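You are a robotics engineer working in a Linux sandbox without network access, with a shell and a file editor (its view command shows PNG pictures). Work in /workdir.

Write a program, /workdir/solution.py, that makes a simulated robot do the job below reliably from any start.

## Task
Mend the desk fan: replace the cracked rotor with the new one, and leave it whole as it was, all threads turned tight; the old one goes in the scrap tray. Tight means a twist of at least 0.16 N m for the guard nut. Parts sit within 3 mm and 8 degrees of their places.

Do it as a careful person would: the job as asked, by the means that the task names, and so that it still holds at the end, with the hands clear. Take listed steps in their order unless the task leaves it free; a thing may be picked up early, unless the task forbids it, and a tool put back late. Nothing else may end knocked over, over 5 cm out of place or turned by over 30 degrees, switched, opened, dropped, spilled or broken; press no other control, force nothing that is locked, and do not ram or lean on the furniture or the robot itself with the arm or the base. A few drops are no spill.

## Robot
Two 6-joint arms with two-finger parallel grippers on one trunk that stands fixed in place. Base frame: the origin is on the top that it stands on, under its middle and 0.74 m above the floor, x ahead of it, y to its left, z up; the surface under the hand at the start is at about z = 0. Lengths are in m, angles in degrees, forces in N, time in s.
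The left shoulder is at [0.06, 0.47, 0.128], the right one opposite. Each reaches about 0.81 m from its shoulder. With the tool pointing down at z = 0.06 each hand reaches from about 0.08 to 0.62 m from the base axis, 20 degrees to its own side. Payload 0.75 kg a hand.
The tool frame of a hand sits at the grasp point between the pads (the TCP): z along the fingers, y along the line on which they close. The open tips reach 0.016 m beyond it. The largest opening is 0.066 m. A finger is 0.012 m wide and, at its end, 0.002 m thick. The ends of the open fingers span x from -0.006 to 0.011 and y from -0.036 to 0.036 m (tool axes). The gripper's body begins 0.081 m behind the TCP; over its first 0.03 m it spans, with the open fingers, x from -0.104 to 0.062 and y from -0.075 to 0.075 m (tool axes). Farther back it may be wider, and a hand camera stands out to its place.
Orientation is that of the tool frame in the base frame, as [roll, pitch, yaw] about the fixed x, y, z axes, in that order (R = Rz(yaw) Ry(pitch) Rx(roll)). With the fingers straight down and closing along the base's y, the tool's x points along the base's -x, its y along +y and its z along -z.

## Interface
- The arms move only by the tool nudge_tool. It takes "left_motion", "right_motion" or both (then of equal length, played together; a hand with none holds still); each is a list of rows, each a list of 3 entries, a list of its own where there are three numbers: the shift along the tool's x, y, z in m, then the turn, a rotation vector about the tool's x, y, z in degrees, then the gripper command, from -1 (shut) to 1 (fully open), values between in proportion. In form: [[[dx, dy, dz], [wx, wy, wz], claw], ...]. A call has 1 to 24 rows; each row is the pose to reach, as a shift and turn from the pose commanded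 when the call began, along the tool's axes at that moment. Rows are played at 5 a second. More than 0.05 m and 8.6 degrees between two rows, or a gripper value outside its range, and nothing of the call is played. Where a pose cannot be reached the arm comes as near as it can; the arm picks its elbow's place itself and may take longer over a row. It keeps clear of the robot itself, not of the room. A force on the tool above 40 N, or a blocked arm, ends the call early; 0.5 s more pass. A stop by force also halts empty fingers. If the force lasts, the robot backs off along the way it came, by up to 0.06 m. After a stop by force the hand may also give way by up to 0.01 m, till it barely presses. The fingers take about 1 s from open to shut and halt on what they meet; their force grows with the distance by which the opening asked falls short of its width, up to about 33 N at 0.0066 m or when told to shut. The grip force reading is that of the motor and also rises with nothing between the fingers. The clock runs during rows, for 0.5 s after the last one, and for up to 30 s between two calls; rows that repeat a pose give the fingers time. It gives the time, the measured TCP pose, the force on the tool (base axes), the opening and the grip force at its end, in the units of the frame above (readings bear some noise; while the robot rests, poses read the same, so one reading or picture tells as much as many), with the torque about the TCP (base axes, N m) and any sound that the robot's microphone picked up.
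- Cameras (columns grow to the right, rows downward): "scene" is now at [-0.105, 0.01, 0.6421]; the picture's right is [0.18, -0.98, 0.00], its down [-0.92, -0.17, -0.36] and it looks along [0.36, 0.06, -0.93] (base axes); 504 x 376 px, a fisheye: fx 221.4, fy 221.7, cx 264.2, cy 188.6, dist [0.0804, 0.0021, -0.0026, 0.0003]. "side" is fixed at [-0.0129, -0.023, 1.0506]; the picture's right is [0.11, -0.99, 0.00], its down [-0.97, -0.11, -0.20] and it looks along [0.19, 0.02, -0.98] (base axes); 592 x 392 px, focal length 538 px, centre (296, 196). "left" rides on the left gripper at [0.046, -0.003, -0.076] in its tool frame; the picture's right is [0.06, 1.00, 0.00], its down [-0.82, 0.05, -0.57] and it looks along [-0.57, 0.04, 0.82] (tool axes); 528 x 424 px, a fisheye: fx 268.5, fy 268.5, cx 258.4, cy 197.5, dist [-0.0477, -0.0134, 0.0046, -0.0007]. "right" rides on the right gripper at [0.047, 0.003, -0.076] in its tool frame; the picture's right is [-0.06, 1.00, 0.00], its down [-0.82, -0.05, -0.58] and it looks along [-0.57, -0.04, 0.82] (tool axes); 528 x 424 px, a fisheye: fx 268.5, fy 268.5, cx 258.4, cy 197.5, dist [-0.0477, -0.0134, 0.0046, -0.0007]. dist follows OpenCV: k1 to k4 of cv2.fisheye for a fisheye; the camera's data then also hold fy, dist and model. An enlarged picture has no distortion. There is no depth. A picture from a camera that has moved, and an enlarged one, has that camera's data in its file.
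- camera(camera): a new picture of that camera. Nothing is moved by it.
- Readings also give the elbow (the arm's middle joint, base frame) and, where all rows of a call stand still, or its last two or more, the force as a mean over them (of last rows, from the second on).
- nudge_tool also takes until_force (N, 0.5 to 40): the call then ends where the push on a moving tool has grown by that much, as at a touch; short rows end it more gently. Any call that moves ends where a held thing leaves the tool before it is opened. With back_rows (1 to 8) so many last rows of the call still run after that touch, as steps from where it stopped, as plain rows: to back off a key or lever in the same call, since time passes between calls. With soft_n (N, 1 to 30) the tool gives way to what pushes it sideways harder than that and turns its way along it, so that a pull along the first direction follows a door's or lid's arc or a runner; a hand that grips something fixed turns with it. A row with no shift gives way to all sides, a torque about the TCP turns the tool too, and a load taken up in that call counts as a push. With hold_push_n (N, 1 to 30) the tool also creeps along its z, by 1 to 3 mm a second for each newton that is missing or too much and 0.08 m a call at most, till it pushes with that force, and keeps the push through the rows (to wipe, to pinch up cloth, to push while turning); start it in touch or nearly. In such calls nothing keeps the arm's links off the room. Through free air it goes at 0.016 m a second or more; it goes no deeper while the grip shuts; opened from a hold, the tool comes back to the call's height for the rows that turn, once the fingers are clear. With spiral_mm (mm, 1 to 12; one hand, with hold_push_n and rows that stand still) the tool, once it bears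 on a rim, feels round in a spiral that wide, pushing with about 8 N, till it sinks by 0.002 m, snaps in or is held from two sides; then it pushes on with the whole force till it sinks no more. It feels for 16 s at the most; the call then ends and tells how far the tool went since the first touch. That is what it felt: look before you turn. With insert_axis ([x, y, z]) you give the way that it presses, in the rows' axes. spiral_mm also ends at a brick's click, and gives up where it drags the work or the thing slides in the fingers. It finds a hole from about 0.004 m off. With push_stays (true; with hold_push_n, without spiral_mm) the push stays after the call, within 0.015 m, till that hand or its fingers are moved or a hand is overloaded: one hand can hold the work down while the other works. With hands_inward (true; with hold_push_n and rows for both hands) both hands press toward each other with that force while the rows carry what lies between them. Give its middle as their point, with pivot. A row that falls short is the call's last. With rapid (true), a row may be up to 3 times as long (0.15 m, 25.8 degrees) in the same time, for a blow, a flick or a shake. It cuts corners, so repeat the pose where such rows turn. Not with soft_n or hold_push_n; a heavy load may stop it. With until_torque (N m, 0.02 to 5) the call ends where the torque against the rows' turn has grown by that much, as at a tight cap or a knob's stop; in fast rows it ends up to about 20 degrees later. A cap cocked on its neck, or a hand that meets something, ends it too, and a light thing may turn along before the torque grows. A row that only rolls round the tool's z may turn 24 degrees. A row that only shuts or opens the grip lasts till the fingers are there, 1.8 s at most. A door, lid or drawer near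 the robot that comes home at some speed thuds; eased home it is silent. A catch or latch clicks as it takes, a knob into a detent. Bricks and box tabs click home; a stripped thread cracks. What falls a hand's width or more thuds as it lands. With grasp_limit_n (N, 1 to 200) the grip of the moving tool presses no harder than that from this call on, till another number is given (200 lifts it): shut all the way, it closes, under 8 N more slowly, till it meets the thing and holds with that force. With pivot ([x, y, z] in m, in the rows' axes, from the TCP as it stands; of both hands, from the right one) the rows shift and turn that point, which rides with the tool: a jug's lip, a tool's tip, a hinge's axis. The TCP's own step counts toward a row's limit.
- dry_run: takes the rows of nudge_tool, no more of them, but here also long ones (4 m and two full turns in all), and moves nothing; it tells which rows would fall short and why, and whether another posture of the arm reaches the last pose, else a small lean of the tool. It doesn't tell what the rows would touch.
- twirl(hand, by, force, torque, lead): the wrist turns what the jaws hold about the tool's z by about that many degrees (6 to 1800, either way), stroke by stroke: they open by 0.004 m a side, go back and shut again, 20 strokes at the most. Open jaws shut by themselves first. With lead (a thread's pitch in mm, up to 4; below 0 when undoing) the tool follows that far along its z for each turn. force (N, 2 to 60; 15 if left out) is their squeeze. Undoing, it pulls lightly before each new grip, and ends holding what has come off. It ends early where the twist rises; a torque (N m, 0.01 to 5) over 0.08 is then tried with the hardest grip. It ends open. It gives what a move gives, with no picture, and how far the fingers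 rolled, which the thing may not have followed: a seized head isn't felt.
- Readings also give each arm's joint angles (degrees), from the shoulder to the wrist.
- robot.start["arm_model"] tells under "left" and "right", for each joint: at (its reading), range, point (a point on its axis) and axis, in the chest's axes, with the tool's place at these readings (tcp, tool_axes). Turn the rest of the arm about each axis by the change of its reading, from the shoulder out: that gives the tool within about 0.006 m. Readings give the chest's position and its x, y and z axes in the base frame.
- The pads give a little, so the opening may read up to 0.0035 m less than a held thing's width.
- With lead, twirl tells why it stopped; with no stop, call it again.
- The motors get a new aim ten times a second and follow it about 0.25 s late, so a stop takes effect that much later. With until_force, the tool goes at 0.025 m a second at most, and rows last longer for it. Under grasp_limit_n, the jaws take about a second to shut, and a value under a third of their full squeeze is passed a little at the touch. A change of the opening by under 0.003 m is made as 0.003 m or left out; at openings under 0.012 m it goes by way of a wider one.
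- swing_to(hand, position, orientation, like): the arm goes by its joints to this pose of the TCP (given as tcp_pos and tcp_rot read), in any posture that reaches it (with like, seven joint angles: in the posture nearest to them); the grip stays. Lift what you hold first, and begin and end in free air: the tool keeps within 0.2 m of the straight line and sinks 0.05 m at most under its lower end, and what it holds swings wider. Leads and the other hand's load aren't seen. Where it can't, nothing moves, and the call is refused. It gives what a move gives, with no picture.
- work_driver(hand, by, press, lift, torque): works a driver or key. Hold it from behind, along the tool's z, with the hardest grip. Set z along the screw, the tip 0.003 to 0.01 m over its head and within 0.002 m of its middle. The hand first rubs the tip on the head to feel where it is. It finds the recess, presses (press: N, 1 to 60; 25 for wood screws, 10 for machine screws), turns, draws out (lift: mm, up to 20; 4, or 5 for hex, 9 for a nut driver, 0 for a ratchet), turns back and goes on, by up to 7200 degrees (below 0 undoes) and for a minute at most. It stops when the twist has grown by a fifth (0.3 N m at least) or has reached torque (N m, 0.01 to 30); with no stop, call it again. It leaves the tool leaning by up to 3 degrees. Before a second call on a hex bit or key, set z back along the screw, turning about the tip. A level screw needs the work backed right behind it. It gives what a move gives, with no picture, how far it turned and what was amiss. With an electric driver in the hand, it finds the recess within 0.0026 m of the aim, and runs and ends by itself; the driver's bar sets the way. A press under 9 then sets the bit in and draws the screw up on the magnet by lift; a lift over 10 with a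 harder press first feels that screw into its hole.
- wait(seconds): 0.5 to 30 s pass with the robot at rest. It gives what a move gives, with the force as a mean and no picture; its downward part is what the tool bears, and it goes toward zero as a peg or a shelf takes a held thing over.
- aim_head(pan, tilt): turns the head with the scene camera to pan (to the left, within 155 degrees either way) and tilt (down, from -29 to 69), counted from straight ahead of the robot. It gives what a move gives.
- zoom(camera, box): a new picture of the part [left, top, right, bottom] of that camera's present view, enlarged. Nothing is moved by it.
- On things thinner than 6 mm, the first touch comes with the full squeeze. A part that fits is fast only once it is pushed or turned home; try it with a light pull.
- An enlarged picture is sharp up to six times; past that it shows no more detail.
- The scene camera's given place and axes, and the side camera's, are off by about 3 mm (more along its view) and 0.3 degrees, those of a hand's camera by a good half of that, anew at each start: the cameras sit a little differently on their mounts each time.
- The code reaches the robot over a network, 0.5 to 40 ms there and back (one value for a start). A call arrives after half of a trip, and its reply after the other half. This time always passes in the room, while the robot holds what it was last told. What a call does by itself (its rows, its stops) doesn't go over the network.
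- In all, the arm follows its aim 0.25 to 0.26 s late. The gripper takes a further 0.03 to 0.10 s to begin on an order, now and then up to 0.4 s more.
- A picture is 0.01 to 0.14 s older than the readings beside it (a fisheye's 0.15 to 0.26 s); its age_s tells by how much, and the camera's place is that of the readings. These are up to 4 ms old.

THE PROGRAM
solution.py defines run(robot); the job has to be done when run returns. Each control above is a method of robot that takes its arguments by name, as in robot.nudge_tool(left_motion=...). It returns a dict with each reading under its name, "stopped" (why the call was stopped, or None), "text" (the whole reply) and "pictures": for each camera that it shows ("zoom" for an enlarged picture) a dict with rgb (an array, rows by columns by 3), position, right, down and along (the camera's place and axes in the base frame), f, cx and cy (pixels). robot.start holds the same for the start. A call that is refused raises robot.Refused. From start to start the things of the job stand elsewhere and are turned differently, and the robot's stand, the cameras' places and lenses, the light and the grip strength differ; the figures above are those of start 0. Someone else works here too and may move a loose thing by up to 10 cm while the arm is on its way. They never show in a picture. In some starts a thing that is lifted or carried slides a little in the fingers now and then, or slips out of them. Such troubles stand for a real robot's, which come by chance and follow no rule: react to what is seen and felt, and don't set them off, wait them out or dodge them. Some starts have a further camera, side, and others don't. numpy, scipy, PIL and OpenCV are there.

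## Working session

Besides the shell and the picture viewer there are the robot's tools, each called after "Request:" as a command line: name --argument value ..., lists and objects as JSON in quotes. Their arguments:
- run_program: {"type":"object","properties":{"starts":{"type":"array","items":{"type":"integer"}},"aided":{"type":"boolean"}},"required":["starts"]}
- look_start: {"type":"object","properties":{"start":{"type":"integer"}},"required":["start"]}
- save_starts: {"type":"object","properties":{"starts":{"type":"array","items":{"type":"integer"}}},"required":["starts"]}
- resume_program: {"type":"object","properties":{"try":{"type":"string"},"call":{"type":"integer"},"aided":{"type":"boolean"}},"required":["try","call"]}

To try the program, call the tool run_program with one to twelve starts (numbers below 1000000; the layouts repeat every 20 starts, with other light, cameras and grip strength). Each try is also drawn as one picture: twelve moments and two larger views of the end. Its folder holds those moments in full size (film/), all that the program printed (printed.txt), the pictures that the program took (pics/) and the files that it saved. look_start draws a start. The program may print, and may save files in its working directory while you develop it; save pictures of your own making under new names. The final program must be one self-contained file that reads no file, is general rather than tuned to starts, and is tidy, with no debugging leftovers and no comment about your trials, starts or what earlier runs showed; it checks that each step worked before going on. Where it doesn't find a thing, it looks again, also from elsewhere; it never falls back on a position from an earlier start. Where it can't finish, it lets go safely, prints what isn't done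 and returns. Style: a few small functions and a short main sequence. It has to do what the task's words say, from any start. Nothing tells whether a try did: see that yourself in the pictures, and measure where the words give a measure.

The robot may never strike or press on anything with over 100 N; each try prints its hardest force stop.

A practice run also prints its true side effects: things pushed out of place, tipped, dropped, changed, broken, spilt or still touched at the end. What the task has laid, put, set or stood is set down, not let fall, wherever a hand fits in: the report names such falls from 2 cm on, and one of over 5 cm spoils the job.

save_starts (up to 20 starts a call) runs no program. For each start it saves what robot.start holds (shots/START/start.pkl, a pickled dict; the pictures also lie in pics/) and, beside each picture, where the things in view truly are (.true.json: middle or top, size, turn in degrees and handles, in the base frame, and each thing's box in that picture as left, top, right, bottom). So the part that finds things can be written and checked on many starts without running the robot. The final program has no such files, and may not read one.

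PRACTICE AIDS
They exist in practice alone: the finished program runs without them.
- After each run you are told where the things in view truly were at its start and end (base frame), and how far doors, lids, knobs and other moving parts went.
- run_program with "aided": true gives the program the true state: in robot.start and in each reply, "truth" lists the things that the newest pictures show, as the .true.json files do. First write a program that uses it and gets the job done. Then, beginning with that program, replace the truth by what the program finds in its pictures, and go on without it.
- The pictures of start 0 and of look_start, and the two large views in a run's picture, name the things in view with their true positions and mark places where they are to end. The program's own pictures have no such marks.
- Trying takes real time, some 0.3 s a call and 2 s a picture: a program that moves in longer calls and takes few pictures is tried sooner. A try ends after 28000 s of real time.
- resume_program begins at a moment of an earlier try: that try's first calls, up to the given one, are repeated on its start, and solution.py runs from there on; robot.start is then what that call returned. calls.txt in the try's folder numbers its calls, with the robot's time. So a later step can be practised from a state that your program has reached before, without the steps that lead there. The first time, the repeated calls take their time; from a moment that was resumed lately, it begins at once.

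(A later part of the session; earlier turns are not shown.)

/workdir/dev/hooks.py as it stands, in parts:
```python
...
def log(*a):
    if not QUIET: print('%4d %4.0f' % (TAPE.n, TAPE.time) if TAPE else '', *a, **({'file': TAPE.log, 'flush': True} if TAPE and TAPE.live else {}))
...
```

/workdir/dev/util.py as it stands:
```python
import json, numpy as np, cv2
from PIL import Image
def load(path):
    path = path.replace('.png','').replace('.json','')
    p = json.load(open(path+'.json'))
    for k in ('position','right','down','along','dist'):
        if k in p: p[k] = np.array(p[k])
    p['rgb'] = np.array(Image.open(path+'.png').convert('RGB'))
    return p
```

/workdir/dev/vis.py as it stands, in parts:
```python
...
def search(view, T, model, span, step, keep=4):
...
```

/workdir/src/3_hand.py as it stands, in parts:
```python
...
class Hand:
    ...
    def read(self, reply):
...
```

```bash
cd /workdir; cat src/5_steps.py; cat dev/hooks.py
```

```text
# ---------------------------------------------------------------- Handling

SEATED = 90  # a nut that stops with more degrees than this to go has snagged
TIGHT = 0.27  # the twist to read on a nut: 0.16 N m, the wrist's friction and a margin
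SEAT = pose(UP * -0.034)  # the rotor's pose in the fan's frame
FOOT = 0.06  # the radius of the fan's foot
FARTHEST = 0.54  # from its shoulder, of a hand that stands upright over the fan


def close_in(hand, part, T, goal, heights):
    """Brings the load, or the empty tool, down by these heights over goal, which is given in the part's frame.
    Gives the part's pose as measured on the way."""
    hand.travel(above(T @ goal, heights[0]))
    T = hand.measure(part, T, 0.025, 12, 0.012, 4)
    if part.period:
        T = hand.level_by(T)
    for height in heights[1:]:
        hand.settle(above(T @ goal, height), 0.0007 + height / 20)
        T = hand.measure(part, T)
    return T


def grasp_of(part, lean=0):
    """The tool's pose on a part, in that part's frame."""
    return pose(UP * (part.grip - 0.016)) @ hand_down(90, lean) @ pose((-0.002, 0, -0.016))


def take(hand, part, T, grasp):
    hand.spread(part.width + 0.022)
    T = close_in(hand, part, T, grasp, (0.06, 0.02))
    hand.settle(T @ grasp)
    hand.shut(part.width)
    hand.carry(part, T)
    hand.lift(0.02)
    hand.check_load()


def pick_up(hand, part, T, lean=0):
    askew = hand.heading(T) - bearing(T[:, 1])
    rest = wrapped(askew, part.period or 1)
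    take(hand, part, T @ spin(askew - rest), spin(0 if part is GUARD else rest) @ grasp_of(part, lean))


def set_down(hand, spot, holder=None):
    """Stands the load on spot. A part that is to hold it there is measured on the way."""
    T = hand.put[hand.load.name] = hand.facing(above(spot, hand.load.rest))
    hand.travel(above(T, 0.046))
    if holder:
        T[:2, 3] = hand.measure(holder, spot, 0.02, 6, 0.012, 4)[:2, 3]
        hand.settle(above(T, 0.046), 0.004)
    hand.check_load()
    hand.settle(above(T, 0.024), 0.004)
    hand.touch_down()
    log('  down', f1(offset(hand.at @ hand.held, T) * K6), hand.force)  #DEV
    hand.release()
    watch(hand, True)  #DEV


def fetch(bench, hand, part, seat, lean=0):
    """Picks up a part for its seat in the open fan, and gives the fan's pose. The part will hide the fan, so the
    empty hand measures that first."""
    T = bench.find(part, hand.put.get(part.name))
    hand.spread(OPEN)
    fan = close_in(hand, HOUSING, bench.fan, seat @ grasp_of(part, lean), (0.06, 0.03))
    tilt = hand.tilt
    pick_up(hand, part, T, lean)
    hand.set_tilt(tilt)
    return fan


def clear_away(bench):
    """Lets go of the fan, stands what the hands carry on the mat, and parks them."""
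    for hand in bench.hands:
        if hand.load and abs(hand.opening - hand.load.width) > 0.004:
            hand.unload()
        if hand.at[2, 3] < LOW and hand.load:
            hand.relax()
            hand.lift(0.03)
        elif hand.at[2, 3] < LOW:
            hand.release()
    bench.sync()
    for hand in bench.hands:
        if hand.load:
            set_down(hand, bench.free_spot(hand, NUT_ROOM if hand.load is NUT else GUARD_ROOM))
            hand.park()


def land(hand, part, T, goal, height, stalls):
    """Lowers the load from that height onto goal, anew if it is seen to rest aside or too high; gives the part's pose."""
    hand.heard = set()
    for _ in range(4):
        hand.settle(above(T @ goal, height + 0.003), 0.0012)
        T = hand.measure(part, T, rise=0.001, tilt=0.3)
        hand.settle(above(T @ goal, height), 0.0007)
        for _ in range(3):
            hand.touch_down(stalls)
            if 'snap' in hand.heard:
                return T
            T = hand.measure(part, T, rise=0.001, tilt=0.3)
            miss = (inv(T @ goal) @ hand.at @ hand.held)[:3, 3]
            log('  misfit', f1(miss * 1000), hand.force)  #DEV
            watch(hand, True)  #DEV
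            if norm(miss[:2]) > 0.0014:
                break
            if miss[2] < 0.0025:
                return T
    raise Trouble(f'the {hand.load.name} does not go on')


# ---------------------------------------------------------------- The fan's place

def slide_fan(bench, step):
    """Shifts and turns the covered fan by the guard's knob."""
    hand, grasp = bench.nearer_hand(bench.fan), grasp_of(GUARD)
    hand.spread(GUARD.width + 0.022)
    hand.settle(close_in(hand, bench.outline(), bench.fan, grasp, (0.06, 0.02)) @ grasp)
    hand.shut(GUARD.width)
    end = moved(hand.at, step)
    for _ in range(2):
        hand.follow([moved(hand.aim, offset(end, hand.at) * [1, 1, 0, 0, 0, 1])], 0.004)
        log('  slid', f1(step * K6), f1(offset(hand.at, end) * K6), hand.force)  #DEV
        watch(hand, True)  #DEV
    hand.release()
    bench.find_fan()


def draw_near(bench):
    """Slides the fan as little as need be, if a hand could not stand upright on a stud or on the knob."""
    def beyond(fan):
        return max(bench.nearer_hand(fan).reach(fan), *(bench.hand_at(x).reach(fan @ pose((x, 0, 0))) for x in (-STUD, STUD))) - FARTHEST
    if beyond(bench.fan) > 0:
        steps = [np.array([0.007 * x, 0.007 * y, 0, 0, 0, 4 * a]) for x, y, a in product(range(-4, 5), repeat=3)]
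        slide_fan(bench, min(steps, key=lambda s: 5 * max(beyond(moved(bench.fan, s)), -0.015) + norm([*s[:2], s[5] / 600])))


def put_back(bench):
    """Slides the fan back toward where it stood, if the work has moved it much."""
    step = offset(bench.home, bench.fan)
    if norm(step[:2]) > 0.025 or abs(step[5]) > 15:
        slide_fan(bench, 0.7 * step)
    bench.park()


# ---------------------------------------------------------------- The nuts
# A lug's frame is the fan's, moved to the stud.

def lift_off(bench, hand, x, lug):
    """Lifts the nut in the fingers and carries it; but if the fan is seen to hang on, puts it back."""
    part, start, aim = behind(about(bench.outline(), x), pose(UP * 0.016), 0.016), hand.at, hand.aim
    lug = pose((*start[:2, 3], lug[2, 3]), lug[:3, :3])
    hand.lift(0.026)
    view, rise = hand.look(), (hand.at - start)[2, 3]
    tipped = pose((*hand.at[:2, 3], lug[2, 3] + rise), lug[:3, :3] @ turn([0, -np.sign(x) * np.degrees(rise / (STUD + FOOT)), 0]))
    standing, hanging = (fit(view, part, T, 0.01, 18, 0.004, 3)[1] for T in (lug, tipped))
    log('  behind', 'standing %.2f hanging %.2f' % (standing, hanging))  #DEV
    watch(hand, True)  #DEV
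    if hanging > max(standing, FAIR):
        hand.follow([aim], 0.004)
        raise Trouble('the nut is still on its thread')
    hand.carry(NUT, hand.at @ inv(pose(UP * NUT.grip) @ hand_down(0)))
    bench.on_fan.remove(x)


def reach_nut(bench, hand, x):
    """Brings the open fingers round the nut on the stud at x; gives the pose of its lug."""
    grasp = pose(UP * (NUT.grip + bench.height(x))) @ hand_down(90)
    hand.spread(NUT.width + 0.02)
    lug = close_in(hand, about(bench.outline(), x), bench.fan @ pose((x, 0, 0)), grasp, (0.06, 0.025))
    hand.settle(lug @ grasp, 0.003)
    return lug


def stroke(hand, degrees, rate=22, **options):
    """Centres on the nut, takes it with the wrist wound back, and turns it; above 0 does it up. Gives the turn made.
    Undoing, it pulls lightly, or the rising nut would rock the fan and walk it over the mat."""
    hand.relax()
    hand.spread(NUT.width + 0.013)
    nut = hand.at[:3, 3] - UP * NUT.grip
    hand.follow([hand.raised(hand.aim, 2.5)])
    hand.roll((140 if degrees > 0 else -WOUND) - degrees - hand.wound)
    nut = hand.measure(NUT, pose(nut) @ spin(bearing(hand.at[:, 0])), 0.008)
    hand.settle(above(nut, NUT.grip) @ hand_down(180) @ pose(-ROLL_AXIS))
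    hand.shut(NUT.width)
    if degrees < 0:
        hand.follow([hand.pushing(hand.aim, -6)])
    start = hand.wound
    hand.roll(degrees, rate, PITCH, **options)
    log('  stroke', '%.0f' % degrees, 'j7', hand.wound, 'twist %.2f' % hand.twist, f1(hand.at[:3, 3] * 1000), hand.opening, hand.force)  #DEV
    return hand.wound - start


def tighten(hand):
    """Turns on by small steps; whether the twist has come up to TIGHT."""
    for _ in range(15):
        hand.roll(2)
        log('  tighten', hand.wound, 'twist %.2f' % hand.twist, hand.opening)  #DEV
        if hand.twist > TIGHT:
            return True
    return False


def remove_nut(bench, x):
    hand = bench.hand_at(x)
    if x in bench.on_fan:
        draw_near(bench)
        spot = bench.free_spot(hand, NUT_ROOM)
        lug = reach_nut(bench, hand, x)
        for goal in np.arange(THREAD + 140, bench.undone[x] + 20, -2 * WOUND)[::-1]:
            bench.undone[x] -= stroke(hand, bench.undone[x] - goal)
        bench.undone[x] = THREAD - 40
        lift_off(bench, hand, x, lug)
        set_down(hand, spot)
    bench.find(NUT, hand.put.get('nut'))


def start_nut(bench, hand, x):
    """Sets the nut on its stud and gives it its first turn."""
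    pick_up(hand, NUT, bench.find(NUT, hand.put.get('nut')))
    part, lug, tip = about(bench.outline(), x), bench.fan @ pose((x, 0, 0)), pose(UP * 0.006)
    across = hand.heading(lug) - bearing(lug[:, 1])
    lug = close_in(hand, part, lug, inv(lug) @ hand.facing(lug @ tip, [across]), (0.06, 0.03, 0.015))
    tip = inv(lug) @ hand.facing(lug @ tip, [-WOUND])
    hand.roll(-WOUND - hand.wound)
    lug = land(hand, part, lug, tip, 0.005, 1)
    hand.follow([hand.pushing(hand.aim, 2)], 0.003)
    hand.unload()
    bench.on_fan.add(x)
    bench.undone[x] = THREAD - 2 * WOUND
    hand.roll(WOUND - hand.wound, 10, PITCH)
    return lug


def fit_nut(bench, x):
    draw_near(bench)
    hand = bench.hand_at(x)
    lug = (reach_nut if x in bench.on_fan else start_nut)(bench, hand, x)
    while (turned := stroke(hand, 280, 12, until_torque=0.14)) > 270:
        bench.undone[x] -= turned
        if bench.undone[x] < -THREAD / 2:
            bench.undone[x] = 0
            lift_off(bench, hand, x, lug)
            raise Trouble('the nut has missed its thread')
    bench.undone[x] -= turned
    tight = bench.undone[x] < SEATED and tighten(hand)
    log('  undone', bench.undone[x])  #DEV
    hand.release()
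    watch(hand, True)  #DEV
    if bench.undone[x] > SEATED and turned < 140:
        bench.find_fan()
        remove_nut(bench, x)
    if not tight:
        raise Trouble('the nut does not get tight on its seat')


# ---------------------------------------------------------------- The guard

def remove_guard(bench):
    if 'guard' in bench.on_fan:
        draw_near(bench)
    hand = bench.nearer_hand(bench.fan)
    if 'guard' in bench.on_fan:
        spot = bench.free_spot(hand, GUARD_ROOM)
        try:
            take(hand, GUARD, bench.fan, grasp_of(GUARD))
        finally:
            if hand.load:
                bench.on_fan.remove('guard')
        set_down(hand, spot)
    bench.find(GUARD, hand.put.get('guard'))


def fit_guard(bench):
    if 'guard' in bench.on_fan:
        remove_guard(bench)
        bench.find_fan()
    hand = bench.nearer_hand(bench.fan)
    fan = fetch(bench, hand, GUARD, np.eye(4))
    hand.travel(above(fan, 0.05))
    hand.check_load()
    hand.settle(above(fan, 0.03), 0.001)
    fan = hand.measure(HOUSING, fan, 0.004, 0, 0.001, 0.3)
    hand.settle(above(fan, 0.015), 0.0007)
    hand.touch_down()
    hand.check_load()
    log('  rel', f1(offset(hand.at @ hand.held, fan) * K6), hand.force)  #DEV
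    if (hand.at @ hand.held - fan)[2, 3] > 0.007:
        raise Trouble('the guard stands on its studs')
    hand.release()
    bench.on_fan.add('guard')
    guard = inv(fan) @ hand.measure(GUARD, fan, 0.01, 6, 0.01, 4)
    log('  rel', f1(offset(guard, np.eye(4)) * K6))  #DEV
    watch(hand, True)  #DEV
    if guard[2, 3] > 0.004 or tilt_of(guard) > 2:
        raise Trouble('the guard is not down over its studs')


# ---------------------------------------------------------------- The rotors

def pulling_grasps(bench):
    """The right hand's grasp on the housing's wall, clear of the lugs and the switch, and the left hand's on the hub."""
    wall, hub = pose((0.0725, -0.009, -0.019)) @ hand_down(90, -40) @ pose(-UP * 0.016), SEAT @ spin(-32) @ grasp_of(OLD_ROTOR, 25)
    pairs = [(spin(a) @ wall, spin(a) @ hub) for a in (-60, 30, -40, -120) if abs(wrapped(bearing(bench.fan[:, 0]) + a + 138)) < 48]
    return min(pairs, key=lambda pair: sum(hand.lean_for(above(bench.fan @ T, 0.02))**2 for hand, T in zip((bench.right, bench.left), pair)))


def pull_rotor(bench):
    """The right hand pinches the housing's wall and bears down while the left draws the rotor off its shaft."""
    holder, puller = bench.right, bench.left
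    wall, hub = pulling_grasps(bench)
    holder.spread(OPEN)
    fan = close_in(holder, HOUSING, bench.fan, wall, (0.06, 0.03))
    holder.spread(0.016)
    holder.settle(fan @ wall, 0.0015)
    holder.shut(0.004)
    watch(holder, True)  #DEV
    puller.spread(OLD_ROTOR.width + 0.02)
    fan = close_in(puller, HOUSING, bench.fan, hub, (0.07, 0.03))
    rotor = puller.measure(OLD_ROTOR, fan @ SEAT, 0.002, 60, 0.001, 0.5)
    puller.settle(fan @ hub)
    puller.shut(OLD_ROTOR.width)
    start, hold, pull, puller.heard = puller.at, holder.aim, puller.aim, set()
    for force in range(8, 50, 3):
        play({holder: [holder.pushing(hold, min(force + 4, 17))] * 2, puller: [puller.pushing(pull, -force)] * 2})
        log('  pull', force, f1(offset(puller.at, start) * K6), puller.force, '|', f1(offset(holder.at, hold) * K6), holder.force)  #DEV
        if 'pop' in puller.heard or (puller.at - start)[2, 3] > 0.015:
            break
    if 'pop' not in puller.heard:
        play({holder: [hold] * 3, puller: [pull] * 3})
        raise Trouble('the rotor does not come off')
    puller.carry(OLD_ROTOR, puller.at @ inv(start) @ rotor)
    bench.on_fan.remove('cracked rotor')
    puller.follow([above(pull, 0.03)], 0.01)
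    log('  popped', f1(offset(puller.at, start) * K6), puller.force)  #DEV
    holder.release()
    holder.follow([holder.aim @ pose(-UP * 0.04)])
    puller.lift(start[2, 3] + 0.055 - puller.at[2, 3])
    puller.check_load()


def scrap_rotor(bench):
    hand, tray = bench.left, bench.find(TRAY)
    if 'cracked rotor' in bench.on_fan:
        pull_rotor(bench)
    elif apart(bench.find(OLD_ROTOR), tray) > 0.03:
        pick_up(hand, OLD_ROTOR, bench.find(OLD_ROTOR))
    if hand.load:
        set_down(hand, tray, TRAY)
    if apart(bench.find(OLD_ROTOR, tray), bench.find(TRAY)) > 0.03:
        raise Trouble('the cracked rotor is not in the tray')


def press_home(hand):
    start = hand.aim
    for force in range(3, 33, 3):
        if 'snap' in hand.heard:
            return
        hand.follow([hand.pushing(start, force)], 0.004)
        log('  press', force, f1(offset(hand.at, start) * K6), hand.force)  #DEV
    raise Trouble('the rotor does not snap home')


def fit_rotor(bench):
    hand = bench.right
    if 'new rotor' in bench.on_fan:
        return
    seat = SEAT @ spin(hand.heading(bench.fan) - bearing(bench.fan[:, 1]))
    fan = fetch(bench, hand, NEW_ROTOR, seat, np.clip(150 * (hand.reach(bench.fan) - 0.5), 0, 20))
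    seat = inv(fan) @ hand.facing(fan @ SEAT)
    hand.travel(above(fan @ seat, 0.06))
    hand.check_load()
    hand.settle(above(fan @ seat, 0.04), 0.002)
    fan = hand.measure(HOUSING, fan, rise=0.002, tilt=0.5)
    try:
        land(hand, HOUSING, fan, seat, 0.023, 2)
        press_home(hand)
    finally:
        if 'snap' in hand.heard:
            hand.unload()
            bench.on_fan.add('new rotor')
    hand.release()
    watch(hand, True)  #DEV


# ---------------------------------------------------------------- The job

STEPS = (('taking the right nut off', remove_nut, STUD), ('taking the left nut off', remove_nut, -STUD),
         ('taking the guard off', remove_guard), ('scrapping the cracked rotor', scrap_rotor),
         ('fitting the new rotor', fit_rotor), ('fitting the guard', fit_guard),
         ('doing up the right nut', fit_nut, STUD), ('doing up the left nut', fit_nut, -STUD),
         ('leaving the fan in its place', put_back))


def works(bench, name, action, *details):
    try:
        action(bench, *details)
        return True
    except (Trouble, bench.robot.Refused) as trouble:
        print(f'Trouble in {name}: {trouble}')
        log('TROUBLE', name, trouble)  #DEV
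        return False


def attempt(bench, name, step, *details):
    """Tries a step up to five times, each time with free hands and a new look at the fan."""
    for _ in range(5):
        if works(bench, name, Bench.find_fan) and works(bench, name, step, *details):
            return True
        any(works(bench, 'clearing away', clear_away) for _ in range(3))
    return False


def run(robot):
    bench = Bench(robot)
    first = restore(bench)  #DEV
    for done, step in enumerate(STEPS):
        if done < first: continue  #DEV
        snapshot(bench, done, step[0])  #DEV
        if not attempt(bench, *step):
            print('Not done:', ', '.join(name for name, *_ in STEPS[done:]))
            return
    print('The fan is mended.')
DEBUG = {}
K6 = np.array([1000, 1000, 1000, 1, 1, 1])
np.set_printoptions(precision=4, suppress=True, linewidth=200)
FITS = []
QUIET = False
TAPE = None
RESUME = None
STOP_AT = 99
def f1(x): return '[' + ' '.join('%.1f' % v for v in x) + ']'
def log(*a):
    if not QUIET: print('%4d %4.0f' % (TAPE.n, TAPE.time) if TAPE else '', *a, **({'file': TAPE.log, 'flush': True} if TAPE and TAPE.live else {}))
def overlay(view, dbg, text):
    im = np.clip(view.rgb, 0, 255).astype(np.uint8)
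    im = cv2.resize(im, None, fx=2, fy=2, interpolation=cv2.INTER_CUBIC)
    if 'uv' in dbg:
        for uv, n, s, m, st in zip(dbg['uv'], dbg['n'], dbg['shift'], dbg['miss'], dbg['strength']):
            q = (uv + n * (s - m) + .5) * 2 - .5
            cv2.circle(im, (int(round(q[0])), int(round(q[1]))), 2, (0, 255, 0) if abs(m) < 1 and st > .25 else (255, 0, 0), -1)
    cv2.putText(im, text, (5, 30), 0, 1, (255, 0, 255), 2)
    return im
def log_fit(view, part, guess, fits, spread):
    import os
    T, q = max(fits, key=lambda f: f[1].sum() - ((f[0] - guess)[2, 3] / spread[2])**2); q = q.mean(); DEBUG.clear()
    refine(view, T, part.edges, spread, T, (2,))
    n = TAPE.n if TAPE else 0
    if TAPE and TAPE.live:
        os.makedirs('fits', exist_ok=True)
        cv2.imwrite('fits/%04d_%s.jpg' % (n, part.name.replace(' ', '')), overlay(view, DEBUG, '%d %s %.2f' % (n, part.name, q))[..., ::-1])
    else:
        FITS.append((n, part, view, dict(DEBUG), guess, T, q))
    true = ''
    names = {'fan': 'desk fan', 'guard': 'fan guard', 'nut': 'guard nut'}
    c = [t for t in (TAPE.truth if TAPE else []) if t['name'] == names.get(part.name, part.name) and 'centre' in t]
    if c:
        t = min(c, key=lambda t: norm(np.array(t['centre']) - T[:3, 3]))
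        true = 'TRUE %s y%s t%s' % (f1(np.array(t['centre']) * 1000), t.get('yaw'), t.get('tilt'))
    log('  fit', part.name, view.hand.side[0] if view.hand else 'S', 'q %.2f' % q, 'n', len(DEBUG.get('uv', [])), 'd', f1(offset(T, guess) * K6), 'sd', f1(DEBUG.get('sd', np.zeros(6)) * K6), 'at', f1(T[:3, 3] * 1000), 'y%.0f t%.1f' % (bearing(T[:, 0]), tilt_of(T)), true)
PLAIN = ('left_', 'right_', 'chest', 'head', 'time_s', 'left joints', 'right joints', 'stops so far')
def packed(reply):
    r = dict(reply)
    r['pictures'] = {k: dict(p, rgb=cv2.imencode('.png', np.ascontiguousarray(p['rgb']))[1]) for k, p in (reply.get('pictures') or {}).items()}
    return r
def unpacked(r):
    return dict(r, pictures={k: dict(p, rgb=cv2.imdecode(p['rgb'], 1)) for k, p in r['pictures'].items()})
class Tape:
    live = True
    def __init__(self, robot):
        import pickle
        self.robot, self.Refused, self.n, self.time, self.truth = robot, robot.Refused, 0, 0, []
        self.file, self.log = open('tape.pkl', 'wb'), open('log.txt', 'w')
        self.start = robot.start; self.aided = 'truth' in robot.start
        if RESUME:
            self.start = unpacked(pickle.load(open(f'/workdir/runs/{RESUME[0]}/tape.pkl', 'rb')))
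        pickle.dump(packed(self.start), self.file)
    def __getattr__(self, name):
        import pickle
        def call(**kw):
            reply = getattr(self.robot, name)(**kw)
            self.n += 1; self.time = reply.get('time_s') or self.time
            if reply.get('pictures'): self.truth = reply.get('truth') or []
            pickle.dump((self.n, name, kw, packed(reply)), self.file); self.file.flush()
            extra = [l for l in reply['text'].split('\n') if l and not l.startswith(PLAIN)]
            if extra and name not in ('camera', 'zoom'): log('  !!', name, extra)
            return reply
        return call
WATCH = False
def watch(hand, always=False):
    if (WATCH or always) and TAPE.aided:
        TAPE.camera(camera=hand.side)
        log('    true', [(t['name'][-5:], t['centre'], t['yaw'], t['tilt']) for t in TAPE.truth if 'centre' in t and 'goal' not in t['name'] and (t['name'] == 'desk fan' or norm(np.array(t['centre']) - hand.at[:3, 3]) < .08)])
KEEP = ('robot', 'other', 'hands', 'left', 'right', 'load')
def snapshot(bench, done, name):
    import pickle
    if done >= STOP_AT: raise SystemExit
    log('==== step', done, name)
    if TAPE.live: pickle.dump((TAPE.n, [{k: v for k, v in vars(o).items() if k not in KEEP} for o in (bench, *bench.hands)]), open(f'state{done}.pkl', 'wb'))
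def restore(bench):
    import pickle
    if not RESUME: return 0
    TAPE.n, states = pickle.load(open(f'/workdir/runs/{RESUME[0]}/state{RESUME[1]}.pkl', 'rb'))
    for o, s in zip((bench, *bench.hands), states): vars(o).update(s)
    return RESUME[1]
_run = run
def run(robot):
    global TAPE
    TAPE = Tape(robot)
    try:
        _run(TAPE)
    except SystemExit:
        pass
    except Exception:
        import traceback; log(traceback.format_exc()); print('CRASH', TAPE.n, traceback.format_exc().strip().split('\n')[-1][:200])
        for c in ('scene', 'left', 'right'): TAPE.camera(camera=c)
```

```bash
cd /workdir; ls runs | tail -40; cat dev/sum.py; cat dev/lg.sh; cat dev/off.py; cat dev/replay.py; grep -n "tilt\|fit" runs/050_start10/log.txt | head -60 | cut -c1-220
```

```text
041_start8
041_start9
042_start4
043_start12
043_start13
043_start14
043_start15
043_start16
043_start3
043_start7
043_start8
044_start10
044_start4
044_start7
044_start9
045_start10
045_start11
045_start12
045_start13
045_start14
045_start3
045_start4
045_start9
046_start10
047_start10
048_start10
048_start15
048_start16
048_start17
048_start18
048_start5
049_start10
049_start16
049_start5
050_start10
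050_start14
050_start15
050_start16
050_start17
050_start5
"""sum.py RUNPREFIX: key numbers of each try"""
import sys, glob, re
for d in sorted(glob.glob(f'/workdir/runs/{sys.argv[1]}*'), key=lambda d: (d.split('_')[0], int(d.split('start')[1]))):
    L = open(d + '/log.txt').read().split('\n'); out = []; low = []; tw = []
    for i, l in enumerate(L):
        if 'heard: pop' in l: out.append('pop@' + L[i + 1].split()[3])
        if 'heard: snap' in l: out.append('snap@' + L[i + 1].split()[3])
        elif 'heard' in l and 'pop' not in l: out.append('HEARD ' + l.split()[0] + l.split('heard')[1][:40])
        if 'tighten' in l: tw.append(l.split('twist ')[1].split()[0].replace('0.', '.'))
        if '  undone' in l: out.append('undone %.0f [%s]' % (float(l.split()[-1]), ' '.join(tw))); tw = []
        if 'TROUBLE' in l: out.append('\n    ' + l.strip()[:150] + '\n   ')
        if 'passed its limit' in l: out.append('FORCE@' + l.split()[0])
        m = re.search(r'fit (.*) (\w) q ([\d.]+) n (\d+)', l)
        if m and float(m[3]) < .65: low.append(f'{l.split()[0]}:{m[1][-5:]}{m[2]}{m[3][1:]}')
    print(d.split('/')[-1], ' '.join(out)); 
    if len(sys.argv) > 2: print('    low', ' '.join(low))
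#!/bin/bash
# lg.sh RUN [first step]: compact log
sed -n "/==== step ${2:-0}/,\$p" /workdir/runs/$1/log.txt | grep -v '^  File\|^    [a-z~^]\|^Traceback' | sed 's/ sd \[[^]]*\]//' | cut -c1-${3:-200}
import sys, pickle, glob, re, json, time, os; sys.path.insert(0,'/workdir/dev')
for f in sorted(glob.glob('/workdir/src/*.py')) + ['/workdir/dev/hooks.py']: exec(compile(open(f).read(), f, 'exec'))
from util import load; from draw import *
def start(i): return pickle.load(open(f'/workdir/shots/{i}/start.pkl','rb'))
def things(i): return json.load(open(glob.glob(f'/workdir/shots/{i}/pics/*scene.true.json')[0]))['things']
def tape(run):
    f = open(glob.glob(f'/workdir/runs/{run}/tape.pkl')[0], 'rb'); out = {0: ('start', {}, pickle.load(f))}
    while True:
        try: n, name, kw, r = pickle.load(f)
        except EOFError: return out
        out[n] = name, kw, r
def pic(t, n): return list(unpacked(t[n][2])['pictures'].values())[0]
def true(t, n, name): return [x for x in t[n][2].get('truth', []) if x['name'] == name and 'centre' in x]
"""replay(run): runs that try's own solution.py on its tape; gives the fit calls (n, view, part, guess, args, T, q)."""
exec(open('/workdir/dev/off.py').read())
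def replay(run):
    t = tape(run); ns = {'__name__': 'old'}; calls = []
    exec(compile(open(f'/workdir/runs/{run}/solution.py').read(), 'old', 'exec'), ns)
    class Fake:
        live = False; time = 0; truth = []; aided = 'truth' in t[0][2]
        class Refused(Exception): pass
        def __init__(s): s.start = unpacked(t[0][2]); s.n = 0
        def __getattr__(s, name):
            def call(**kw):
                s.n += 1
                if s.n not in t or t[s.n][0] != name: raise SystemExit
                r = unpacked(t[s.n][2])
                if r['pictures']: s.truth = r.get('truth') or []
                return r
            return call
    ns['TAPE'] = f = Fake(); ns['QUIET'] = True; ns['log_fit'] = lambda *a: None
    old = ns['fit']
    def fit(view, part, guess, *a, **k):
        T, q = old(view, part, guess, *a, **k); calls.append((f.n, view, part, guess, a, T, q, f.truth)); return T, q
    ns['fit'] = fit
    try: ns['_run'](f)
    except (SystemExit, ns['Trouble']): pass
    return calls
4:   7   13   fit fan S q 0.84 n 317 d [1.6 -0.6 -1.7 0.1 0.5 0.7] sd [0.4 0.1 0.5 0.2 0.1 0.2] at [325.6 72.4 97.3] y-89 t0.5 TRUE [324.0 72.0 53.0] y-89.0 t0
8:  13   24   fit fan r q 0.79 n 231 d [1.6 -3.2 -2.1 -1.6 -1.0 1.8] sd [0.3 0.1 0.9 0.3 0.4 0.1] at [328.2 -20.8 96.9] y-88 t1.9 TRUE [324.0 72.0 53.0] y-89.0 t0
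9:  13   24   tilt right [-1.7 0.8 0.0]
11:  15   28   fit fan r q 0.78 n 139 d [-0.3 -0.3 1.0 0.1 0.2 -0.0] sd [0.3 0.1 0.6 0.2 0.7 0.2] at [326.5 -18.9 97.8] y-88 t0.2 TRUE [324.0 72.0 53.0] y-89.0 t0
13:  21   34   fit nut r q 0.98 n 44 d [1.4 3.0 3.1 -0.0 -0.0 -0.0] sd [0.1 0.3 0.4 0.1 0.1 0.1] at [327.1 -17.3 97.3] y79 t0.0 TRUE [326.0 -18.0 106.0] y-89.0 t0
16:  33   57   fit nut r q 1.00 n 43 d [-0.5 1.3 0.8 0.0 0.0 -0.0] sd [0.1 0.3 0.5 0.1 0.1 0.1] at [331.7 -18.4 98.1] y74 t0.0 TRUE [330.0 -20.0 107.0] y-121.0 t0
19:  43   75   fit nut r q 1.00 n 43 d [-0.9 0.6 2.3 0.0 0.0 -0.0] sd [0.1 0.3 0.5 0.1 0.1 0.1] at [334.2 -19.3 99.3] y73 t0.0 TRUE [333.0 -20.0 108.0] y-150.0 t0
22:  54   96   fit nut r q 0.98 n 44 d [-0.5 1.1 1.9 0.0 0.0 -0.0] sd [0.1 0.3 0.5 0.1 0.1 0.1] at [336.6 -19.5 100.2] y73 t0.0 TRUE [336.0 -21.0 109.0] y-179.0 t0
25:  67  120   fit nut r q 0.98 n 47 d [-0.4 1.7 2.8 0.0 0.0 -0.0] sd [0.2 0.3 0.5 0.1 0.1 0.1] at [337.1 -19.8 101.1] y72 t0.0 TRUE [336.0 -21.0 110.0] y149.0 t0
28:  77  138   fit nut r q 1.00 n 43 d [-1.3 0.5 -0.8 0.0 0.0 0.0] sd [0.1 0.3 0.5 0.1 0.1 0.1] at [337.6 -21.2 102.4] y72 t0.0 TRUE [336.0 -22.0 111.0] y120.0 t0
31:  86  154   fit nut r q 0.98 n 48 d [-1.1 0.3 -1.6 -0.0 -0.0 0.0] sd [0.1 0.3 0.5 0.1 0.1 0.1] at [338.0 -22.0 103.2] y73 t0.0 TRUE [337.0 -23.0 112.0] y90.0 t0
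34:  94  167   fit fan r q 0.57 n 125 d [1.5 -0.7 -0.2 -0.3 0.7 5.1] sd [0.7 0.3 2.2 0.7 1.1 0.5] at [341.2 -23.2 97.6] y-82 t0.9 TRUE [330.0 65.0 53.0] y-83.0 t0
35:  94  167   fit fan r q 0.45 n 106 d [-0.5 -1.5 2.1 3.0 0.2 -7.6] sd [1.6 0.8 2.5 0.9 1.7 1.4] at [338.8 -23.9 129.7] y-95 t8.3 TRUE [330.0 65.0 53.0] y-83.0 t0
38:  98  177   fit nut r q 1.00 n 27 d [0.2 -0.6 0.2 -0.0 0.0 -0.0] sd [0.2 0.3 0.5 0.1 0.1 0.1] at [166.5 -93.4 45.5] y74 t0.2 TRUE [163.0 -92.0 54.0] y-92.0 t2
51: 120  202   fit nut S q 0.98 n 48 d [-2.7 2.6 1.9 0.0 0.0 -0.0] sd [1.2 0.4 3.0 0.1 0.1 0.1] at [165.3 -86.4 1.9] y74 t0.0 TRUE [168.0 -88.0 8.0] y-93.0 t0
53: 125  205   fit fan S q 0.87 n 281 d [5.2 -7.1 -1.5 0.1 0.5 5.7] sd [0.4 0.1 0.6 0.2 0.1 0.2] at [330.8 65.2 97.5] y-84 t0.5 TRUE [330.0 65.0 53.0] y-83.0 t0
57: 131  215   fit fan l q 0.81 n 135 d [1.8 -8.5 -1.8 -0.0 -4.0 -3.4] sd [0.3 0.1 0.9 0.4 0.6 0.2] at [322.6 146.2 97.2] y-87 t4.0 TRUE [330.0 65.0 53.0] y-83.0 t0
58: 131  215   tilt left [3.0 -2.6 0.0]
60: 133  219   fit fan l q 0.78 n 118 d [-0.3 -1.1 1.3 -0.1 0.5 -0.3] sd [0.4 0.1 0.7 0.3 0.8 0.2] at [317.3 145.3 98.7] y-87 t0.5 TRUE [330.0 65.0 53.0] y-83.0 t0
62: 139  226   fit nut l q 0.98 n 43 d [2.5 -1.4 0.5 -0.0 0.0 -0.0] sd [0.3 0.2 0.5 0.1 0.1 0.1] at [318.5 144.4 98.4] y-35 t0.0 TRUE [320.0 154.0 106.0] y-83.0 t0
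65: 150  246   fit nut l q 0.98 n 44 d [0.1 -0.9 1.1 0.0 -0.0 -0.0] sd [0.2 0.2 0.6 0.1 0.1 0.1] at [319.0 145.3 100.0] y-40 t0.0 TRUE [321.0 154.0 107.0] y-115.0 t0
68: 159  261   fit nut l q 1.00 n 44 d [0.6 -2.3 1.6 0.0 -0.0 -0.0] sd [0.2 0.2 0.6 0.1 0.1 0.1] at [321.8 145.9 101.0] y-40 t0.0 TRUE [323.0 156.0 108.0] y-142.0 t0
71: 168  276   fit nut l q 0.98 n 45 d [-0.5 0.0 -1.0 0.0 -0.0 0.0] sd [0.3 0.2 0.6 0.1 0.1 0.1] at [321.4 146.1 102.3] y-40 t0.0 TRUE [323.0 155.0 109.0] y-170.0 t0
74: 178  293   fit nut l q 0.98 n 45 d [0.1 -1.2 1.2 0.0 0.0 -0.0] sd [0.2 0.2 0.5 0.1 0.1 0.1] at [320.2 147.0 103.3] y-40 t0.0 TRUE [322.0 156.0 110.0] y161.0 t0
77: 187  308   fit nut l q 0.88 n 43 d [-0.6 -2.5 2.7 0.0 -0.0 -0.0] sd [0.3 0.2 0.6 0.1 0.1 0.1] at [318.8 147.7 103.5] y-40 t0.0 TRUE [321.0 157.0 111.0] y132.0 t0
80: 196  323   fit nut l q 1.00 n 42 d [-0.5 -1.2 0.5 -0.0 0.0 -0.0] sd [0.2 0.2 0.5 0.1 0.1 0.1] at [319.4 148.8 104.6] y-39 t0.0 TRUE [321.0 158.0 112.0] y103.0 t0
83: 203  334   fit fan l q 0.70 n 113 d [7.7 -0.3 0.8 0.3 -0.6 -4.7] sd [1.0 0.4 1.8 1.3 1.8 0.9] at [327.1 149.2 99.4] y-92 t0.3 TRUE [332.0 69.0 53.0] y-83.0 t0
84: 203  334   fit fan l q 0.46 n 106 d [-3.3 -5.3 -1.4 -1.1 -2.3 7.6] sd [0.9 0.5 2.6 1.4 2.2 1.5] at [315.3 145.8 124.7] y-79 t9.3 TRUE [332.0 69.0 53.0] y-83.0 t0
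87: 208  346   fit nut l q 1.00 n 29 d [-1.2 -0.0 -1.5 0.0 0.0 -0.0] sd [0.3 0.2 0.6 0.1 0.1 0.1] at [350.6 495.7 45.8] y5 t0.3 TRUE [351.0 494.0 54.0] y-33.0 t1
100: 228  367   fit nut S q 1.00 n 48 d [-1.5 -2.4 2.2 0.0 -0.0 -0.0] sd [2.2 2.5 3.2 0.1 0.1 0.1] at [349.5 493.6 2.2] y5 t0.0 TRUE [348.0 494.0 8.0] y-33.0 t0
102: 233  370   fit fan S q 0.85 n 246 d [2.4 3.8 -1.8 0.1 0.4 0.6] sd [0.5 0.1 0.6 0.2 0.1 0.2] at [333.2 69.0 97.2] y-83 t0.5 TRUE [332.0 69.0 53.0] y-83.0 t0
105: 239  380   fit guard l q 0.87 n 174 d [-4.7 -9.3 -1.8 -0.2 0.3 -3.0] sd [0.2 0.3 0.2 0.5 0.3 0.1] at [328.6 59.7 97.2] y-86 t0.4 TRUE [332.0 69.0 104.0] y-83.0 t0
106: 239  380   tilt left [2.6 -2.6 0.0]
108: 242  386   fit guard l q 0.92 n 163 d [0.3 -0.5 0.6 -0.2 -0.1 -0.4] sd [0.2 0.2 0.1 0.2 0.2 0.1] at [329.3 59.4 97.7] y-86 t0.2 TRUE [332.0 69.0 104.0] y-83.0 t0
110: 251  400   fit guard l q 0.86 n 125 d [-0.6 0.7 0.2 0.1 -0.1 -0.1] sd [0.1 0.2 0.1 0.2 0.2 0.1] at [328.4 59.6 123.6] y-87 t2.9 TRUE [331.0 69.0 129.0] y-83.0 t3
111: 254  408   fit guard l q 0.91 n 125 d [0.0 -0.1 0.0 0.1 -0.0 -0.1] sd [0.2 0.1 0.1 0.2 0.2 0.1] at [84.9 175.6 49.6] y-176 t0.3 TRUE [91.0 189.0 55.0] y-171.0 t0
121: 272  430   fit guard S q 0.23 n 246 d [11.7 13.1 11.0 1.2 -0.5 4.6] sd [0.5 0.5 1.7 0.7 0.7 0.2] at [95.7 185.1 15.0] y-171 t1.3 TRUE [96.0 186.0 24.0] y-170.0 t9
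122: 273  430   fit guard S q 0.32 n 246 d [-3.8 -0.5 7.4 0.7 0.3 -73.3] sd [1.0 0.7 1.8 0.6 0.8 0.3] at [104.2 192.5 11.4] y-163 t0.8 TRUE [96.0 186.0 24.0] y-170.0 t9
123: 274  430   fit guard S q 0.08 n 246 d [-13.9 6.7 -0.2 0.0 0.0 85.1] sd [1.0 0.8 3.9 1.0 1.0 0.5] at [-22.9 1.7 3.8] y-5 t0.0 TRUE [96.0 186.0 24.0] y-170.0 t9
124: 275  430   fit guard S q 0.12 n 246 d [12.4 -17.8 3.0 1.5 -0.4 -43.3] sd [1.1 2.0 3.2 0.5 0.7 0.4] at [90.4 445.2 7.0] y-133 t1.5 TRUE [96.0 186.0 24.0] y-170.0 t9
125: 276  430   fit guard S q 0.03 n 246 d [21.1 -4.5 0.1 0.0 0.0 -49.8] sd [0.4 1.1 3.7 1.0 1.0 0.5] at [-188.9 -204.5 4.1] y-140 t0.0 TRUE [96.0 186.0 24.0] y-170.0 t9
126: 277  430   fit guard S q 0.20 n 246 d [-18.2 -15.3 -1.9 -0.3 0.2 6.0] sd [2.1 0.4 2.1 0.6 0.3 0.8] at [566.8 90.7 2.1] y-84 t0.3 TRUE [96.0 186.0 24.0] y-170.0 t9
127: 278  430   fit guard S q 0.11 n 246 d [12.4 5.7 2.4 -0.9 -0.3 46.6] sd [1.0 1.9 3.2 0.5 0.6 0.4] at [84.4 -440.3 6.4] y-43 t0.9 TRUE [96.0 186.0 24.0] y-170.0 t9
128: 281  435   fit guard S q 0.25 n 246 d [14.3 17.0 -4.0 -1.2 1.3 4.8] sd [0.6 0.8 2.1 0.6 0.5 0.2] at [98.3 189.0 0.0] y-171 t1.8 TRUE [96.0 186.0 24.0] y-170.0 t9
129: 282  435   fit guard S q 0.39 n 246 d [-7.6 -0.3 8.1 2.3 0.5 -78.2] sd [1.0 0.7 1.7 0.5 0.8 0.2] at [106.4 192.7 12.1] y-168 t2.2 TRUE [96.0 186.0 24.0] y-170.0 t9
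130: 283  435   fit guard S q 0.09 n 246 d [-15.8 2.3 0.1 0.0 0.0 -18.0] sd [0.9 0.8 3.3 1.0 1.0 4.0] at [-18.8 6.3 4.1] y-108 t0.0 TRUE [96.0 186.0 24.0] y-170.0 t9
131: 284  435   fit guard S q 0.16 n 246 d [-5.9 -19.3 -0.5 -0.0 0.1 -81.1] sd [1.2 2.7 3.8 0.9 0.9 0.9] at [54.1 446.7 3.5] y-171 t0.1 TRUE [96.0 186.0 24.0] y-170.0 t9
132: 285  435   fit guard S q 0.04 n 246 d [-4.0 -15.0 0.3 -0.0 -0.0 -90.2] sd [0.3 1.8 3.7 1.0 1.0 1.3] at [-214.0 -230.0 4.3] y180 t0.0 TRUE [96.0 186.0 24.0] y-170.0 t9
133: 286  435   fit guard S q 0.11 n 246 d [12.0 8.8 2.2 -1.0 -0.4 42.6] sd [1.1 1.7 3.1 0.5 0.7 0.4] at [87.0 -440.2 6.2] y-47 t1.1 TRUE [96.0 186.0 24.0] y-170.0 t9
134: 289  439   fit guard S q 0.39 n 246 d [13.3 14.9 15.2 1.3 -1.7 6.3] sd [0.7 0.3 1.2 0.5 0.8 0.2] at [97.3 186.9 19.2] y-169 t2.2 TRUE [96.0 186.0 24.0] y-170.0 t9
135: 290  439   fit guard S q 0.35 n 246 d [-3.6 -1.1 9.3 0.8 0.5 -73.5] sd [0.8 0.5 1.6 0.6 0.7 0.3] at [101.4 188.9 13.3] y-164 t0.8 TRUE [96.0 186.0 24.0] y-170.0 t9
136: 291  439   fit guard S q 0.08 n 246 d [5.7 -16.3 0.3 0.1 0.0 24.0] sd [0.8 0.3 3.5 1.0 1.0 4.0] at [-12.3 -36.3 4.3] y-66 t0.1 TRUE [96.0 186.0 24.0] y-170.0 t9
137: 292  439   fit guard S q 0.11 n 246 d [16.1 -17.0 2.5 1.0 -0.5 -47.2] sd [1.2 1.8 3.3 0.5 0.7 0.5] at [88.1 443.0 6.5] y-137 t1.1 TRUE [96.0 186.0 24.0] y-170.0 t9
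138: 293  439   fit guard S q 0.03 n 246 d [-5.5 -7.1 0.1 0.0 0.0 -84.5] sd [0.4 1.1 3.7 1.0 1.0 1.0] at [-215.5 116.9 4.1] y-174 t0.0 TRUE [96.0 186.0 24.0] y-170.0 t9
139: 294  439   fit guard S q 0.11 n 246 d [-4.7 6.6 -0.1 0.0 0.1 80.0] sd [1.4 2.6 3.9 1.0 1.0 1.0] at [43.3 -442.4 3.9] y-10 t0.1 TRUE [96.0 186.0 24.0] y-170.0 t9
140: 297  445   fit guard l q 0.10 n 234 d [6.4 18.8 -1.2 0.2 -0.2 42.7] sd [0.9 0.5 1.8 0.7 0.7 0.5] at [522.4 217.8 2.8] y-47 t0.3 TRUE [96.0 186.0 24.0] y-170.0 t9
141: 300  449   fit guard l q 0.13 n 237 d [14.7 -6.1 -2.9 0.6 0.3 -35.7] sd [0.8 0.4 1.8 0.8 0.7 3.7] at [356.7 36.9 1.1] y-126 t0.6 TRUE [96.0 186.0 24.0] y-170.0 t9
142: 301  449   fit guard l q 0.20 n 246 d [19.6 -9.7 -0.1 -0.5 -0.5 89.9] sd [1.8 0.6 2.2 0.9 0.6 3.5] at [559.6 195.3 3.9] y-0 t0.6 TRUE [96.0 186.0 24.0] y-170.0 t9
143: 304  452   fit guard l q 0.39 n 246 d [-16.1 15.8 -4.3 -0.5 -0.3 -33.7] sd [3.1 1.0 2.1 0.5 0.6 1.1] at [631.9 31.8 -0.3] y-124 t0.5 TRUE [96.0 186.0 24.0] y-170.0 t9
144: 305  452   fit guard l q 0.07 n 231 d [-10.4 6.9 -0.4 -0.1 -0.2 76.7] sd [1.7 5.7 3.8 1.0 0.9 1.8] at [19.6 -457.1 3.6] y-13 t0.2 TRUE [96.0 186.0 24.0] y-170.0 t9
```

```bash
cd /workdir; cat > dev/e_err.py <<'EOF'
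import glob, re, numpy as np
np.set_printoptions(precision=2, suppress=True, linewidth=200)
rows = []
for d in sorted(glob.glob('/workdir/runs/04[0158]*') + glob.glob('/workdir/runs/05*')):
    L = open(d + '/log.txt').read().split('\n'); tilt = {'l': np.zeros(3), 'r': np.zeros(3)}; step = -1; first = None
    for l in L:
        m = re.search(r'==== step (\d)', l)
        if m: step = int(m[1])
        m = re.search(r'tilt (\w)\w+ \[(.*)\]', l)
        if m: tilt[m[1]] = np.array(m[2].split(), float)
        m = re.search(r'fit guard ([lr]) q ([\d.]+).* at \[(.*?)\] y.* TRUE \[(.*?)\]', l)
        if m and step == 2 and float(m[2]) > .6:
            at, tr = np.array(m[3].split(), float), np.array(m[4].split(), float)
            if 100 < tr[2] < 110: first = (tr - at)[:2]
            if tr[2] < 70 and first is not None:
                sh = np.array([60, 470 if m[1] == 'l' else -470]); h = np.arctan2(*(at[:2] - sh)[::-1])
                c, s = np.cos(h), np.sin(h); w = np.radians(np.array([[c, -s], [s, c]]) @ tilt[m[1]][:2])
                pred = np.array([w[1], -w[0]]) * 200
                rows.append(np.r_[(tr - at)[:2], pred, first]); print(d[-12:], m[1], 'err', (tr - at)[:2], 'tilt pred', pred, 'at fan', first, at)
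R = np.array(rows)
for name, c in (('tilt', R[:, 2:4]), ('fan', R[:, 4:6])):
    k = (c * R[:, :2]).sum() / (c * c).sum()
    print(name, k, 'rms', np.sqrt((R[:, :2]**2).sum(1).mean()), '->', np.sqrt(((R[:, :2] - k * c)**2).sum(1).mean()), 'max', np.linalg.norm(R[:, :2], axis=1).max(), np.linalg.norm(R[:, :2] - k * c, axis=1).max())
EOF
python3 dev/e_err.py; grep -h "spot" runs/050*/log.txt runs/045*/log.txt | awk '{print $NF}' | sort | uniq -c | sort -k2 -n | head -50
```

```text
s/040_start0 r err [4.2 5.3] tilt pred [12.47  5.73] at fan [3.3 2.4] [ -28.2 -188.3   50.8]
s/040_start1 l err [4.8 1.4] tilt pred [8.86 3.83] at fan [2.4 1.1] [122.2 145.6  50. ]
/040_start19 r err [-1.7 -3.7] tilt pred [  3.75 -20.33] at fan [3.6 5.5] [ 349.7 -476.3   48.1]
s/040_start2 r err [ 9.4 -3.1] tilt pred [18.6  -5.75] at fan [ 4.7 -1.8] [  73.6 -175.9   50.2]
/041_start11 r err [-1.8  8.2] tilt pred [12.73  5.94] at fan [-1.1  7.5] [  67.8 -179.2   51.4]
s/041_start4 r err [-6.7  0.4] tilt pred [-11.16   8.13] at fan [-3.4  0.8] [ 160.7 -103.4   49.7]
s/041_start6 r err [-0.3 -2.5] tilt pred [-0.98  0.79] at fan [ 1.8 -1.1] [  86.3 -170.5   50.9]
s/041_start7 r err [-5.4  1.3] tilt pred [-7.41  6.98] at fan [-3.4  0.9] [ 134.4 -129.3   50.6]
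s/041_start8 l err [-6.2 -4.6] tilt pred [-3.59 -5.31] at fan [-3.4 -4.8] [ 36.2 183.6  51.4]
s/041_start9 r err [-3.8  0.3] tilt pred [-6.32  4.07] at fan [-1.7  0.2] [ 122.8 -146.3   50.5]
/045_start10 l err [ 6.6 13.2] tilt pred [-9.74  9.86] at fan [2.6 8.8] [ 79.4 171.8  48.1]
/045_start11 r err [-1.9  7.6] tilt pred [12.66  5.33] at fan [-1.1  7.7] [  82.9 -170.6   48.4]
/045_start12 r err [  5.9 -14.6] tilt pred [-6.99 -8.61] at fan [  3.3 -13.3] [ 121.1 -152.4   50. ]
/045_start13 r err [ 0.3 -0.6] tilt pred [ 3.37 -2.86] at fan [1.1 0.1] [ 324.7 -309.4   48.5]
/045_start14 l err [1.6 2.4] tilt pred [0.1  2.21] at fan [1.1 2.4] [167.4  90.6  48.7]
s/045_start3 r err [ 0.8 -4.8] tilt pred [-9.26  0.78] at fan [ 5.2 -9.7] [ 334.2 -315.2   49.8]
s/045_start4 r err [-6.6  0. ] tilt pred [-10.38   7.55] at fan [-3.9  1. ] [ 143.6 -126.    52. ]
s/045_start9 r err [-3.7  1.2] tilt pred [-6.26  4.16] at fan [-2.2  0.1] [ 128.7 -141.2   50.7]
/048_start10 l err [ 6.3 13.3] tilt pred [-10.07   9.1 ] at fan [2.7 8.2] [ 80.7 169.7  52.6]
/048_start15 r err [ 4.8 -4.6] tilt pred [ 3.19 -3.76] at fan [ 2.5 -3.8] [  84.2 -175.4   49.5]
/048_start16 l err [-2.4 -2.3] tilt pred [-2.88 -0.11] at fan [-0.8  0.5] [171.4  87.3  49.3]
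/048_start17 r err [ 0.3 -5.7] tilt pred [-6.43  0.21] at fan [-0.2 -3.7] [ 149.7 -120.3   49.8]
/048_start18 r err [12.6 -9.4] tilt pred [ 16.73 -10.36] at fan [ 7.4 -6.7] [  95.4 -162.6   50.5]
s/048_start5 r err [-0.8  0.7] tilt pred [ 2.88 -0.14] at fan [-0.1  0.2] [181.8 -66.7  48.5]
/050_start10 l err [ 6.1 13.4] tilt pred [-9.81  8.28] at fan [2.7 9.6] [ 84.9 175.6  49.6]
/050_start14 l err [2.  2.1] tilt pred [0.33 1.53] at fan [0.3 2.1] [151.  115.9  49.2]
/050_start15 r err [ 4.9 -4. ] tilt pred [ 3.15 -3.49] at fan [ 2.9 -3.9] [  91.1 -171.    50.2]
/050_start16 l err [-2.3 -1.8] tilt pred [-1.54 -1.08] at fan [-1.5  0.4] [138.3 133.8  51. ]
/050_start17 r err [ 0.1 -5.7] tilt pred [-5.13 -0.79] at fan [-0.1 -4.7] [ 121.9 -147.3   50.1]
s/050_start5 r err [-1.3  0.6] tilt pred [ 1.93 -0.89] at fan [-0.1 -0.3] [ 158.3 -114.6   49.7]
tilt 0.4028225236933189 rms 7.940067170160883 -> 6.68530549616511 max 15.747063218263902 14.224321486489991
fan 1.1917982559509788 rms 7.940067170160883 -> 3.5808222744074363 max 15.747063218263902 11.876386347775401
      1 0.000
      5 0.007
      1 0.009
     46 0.010
     30 0.011
      4 0.012
```

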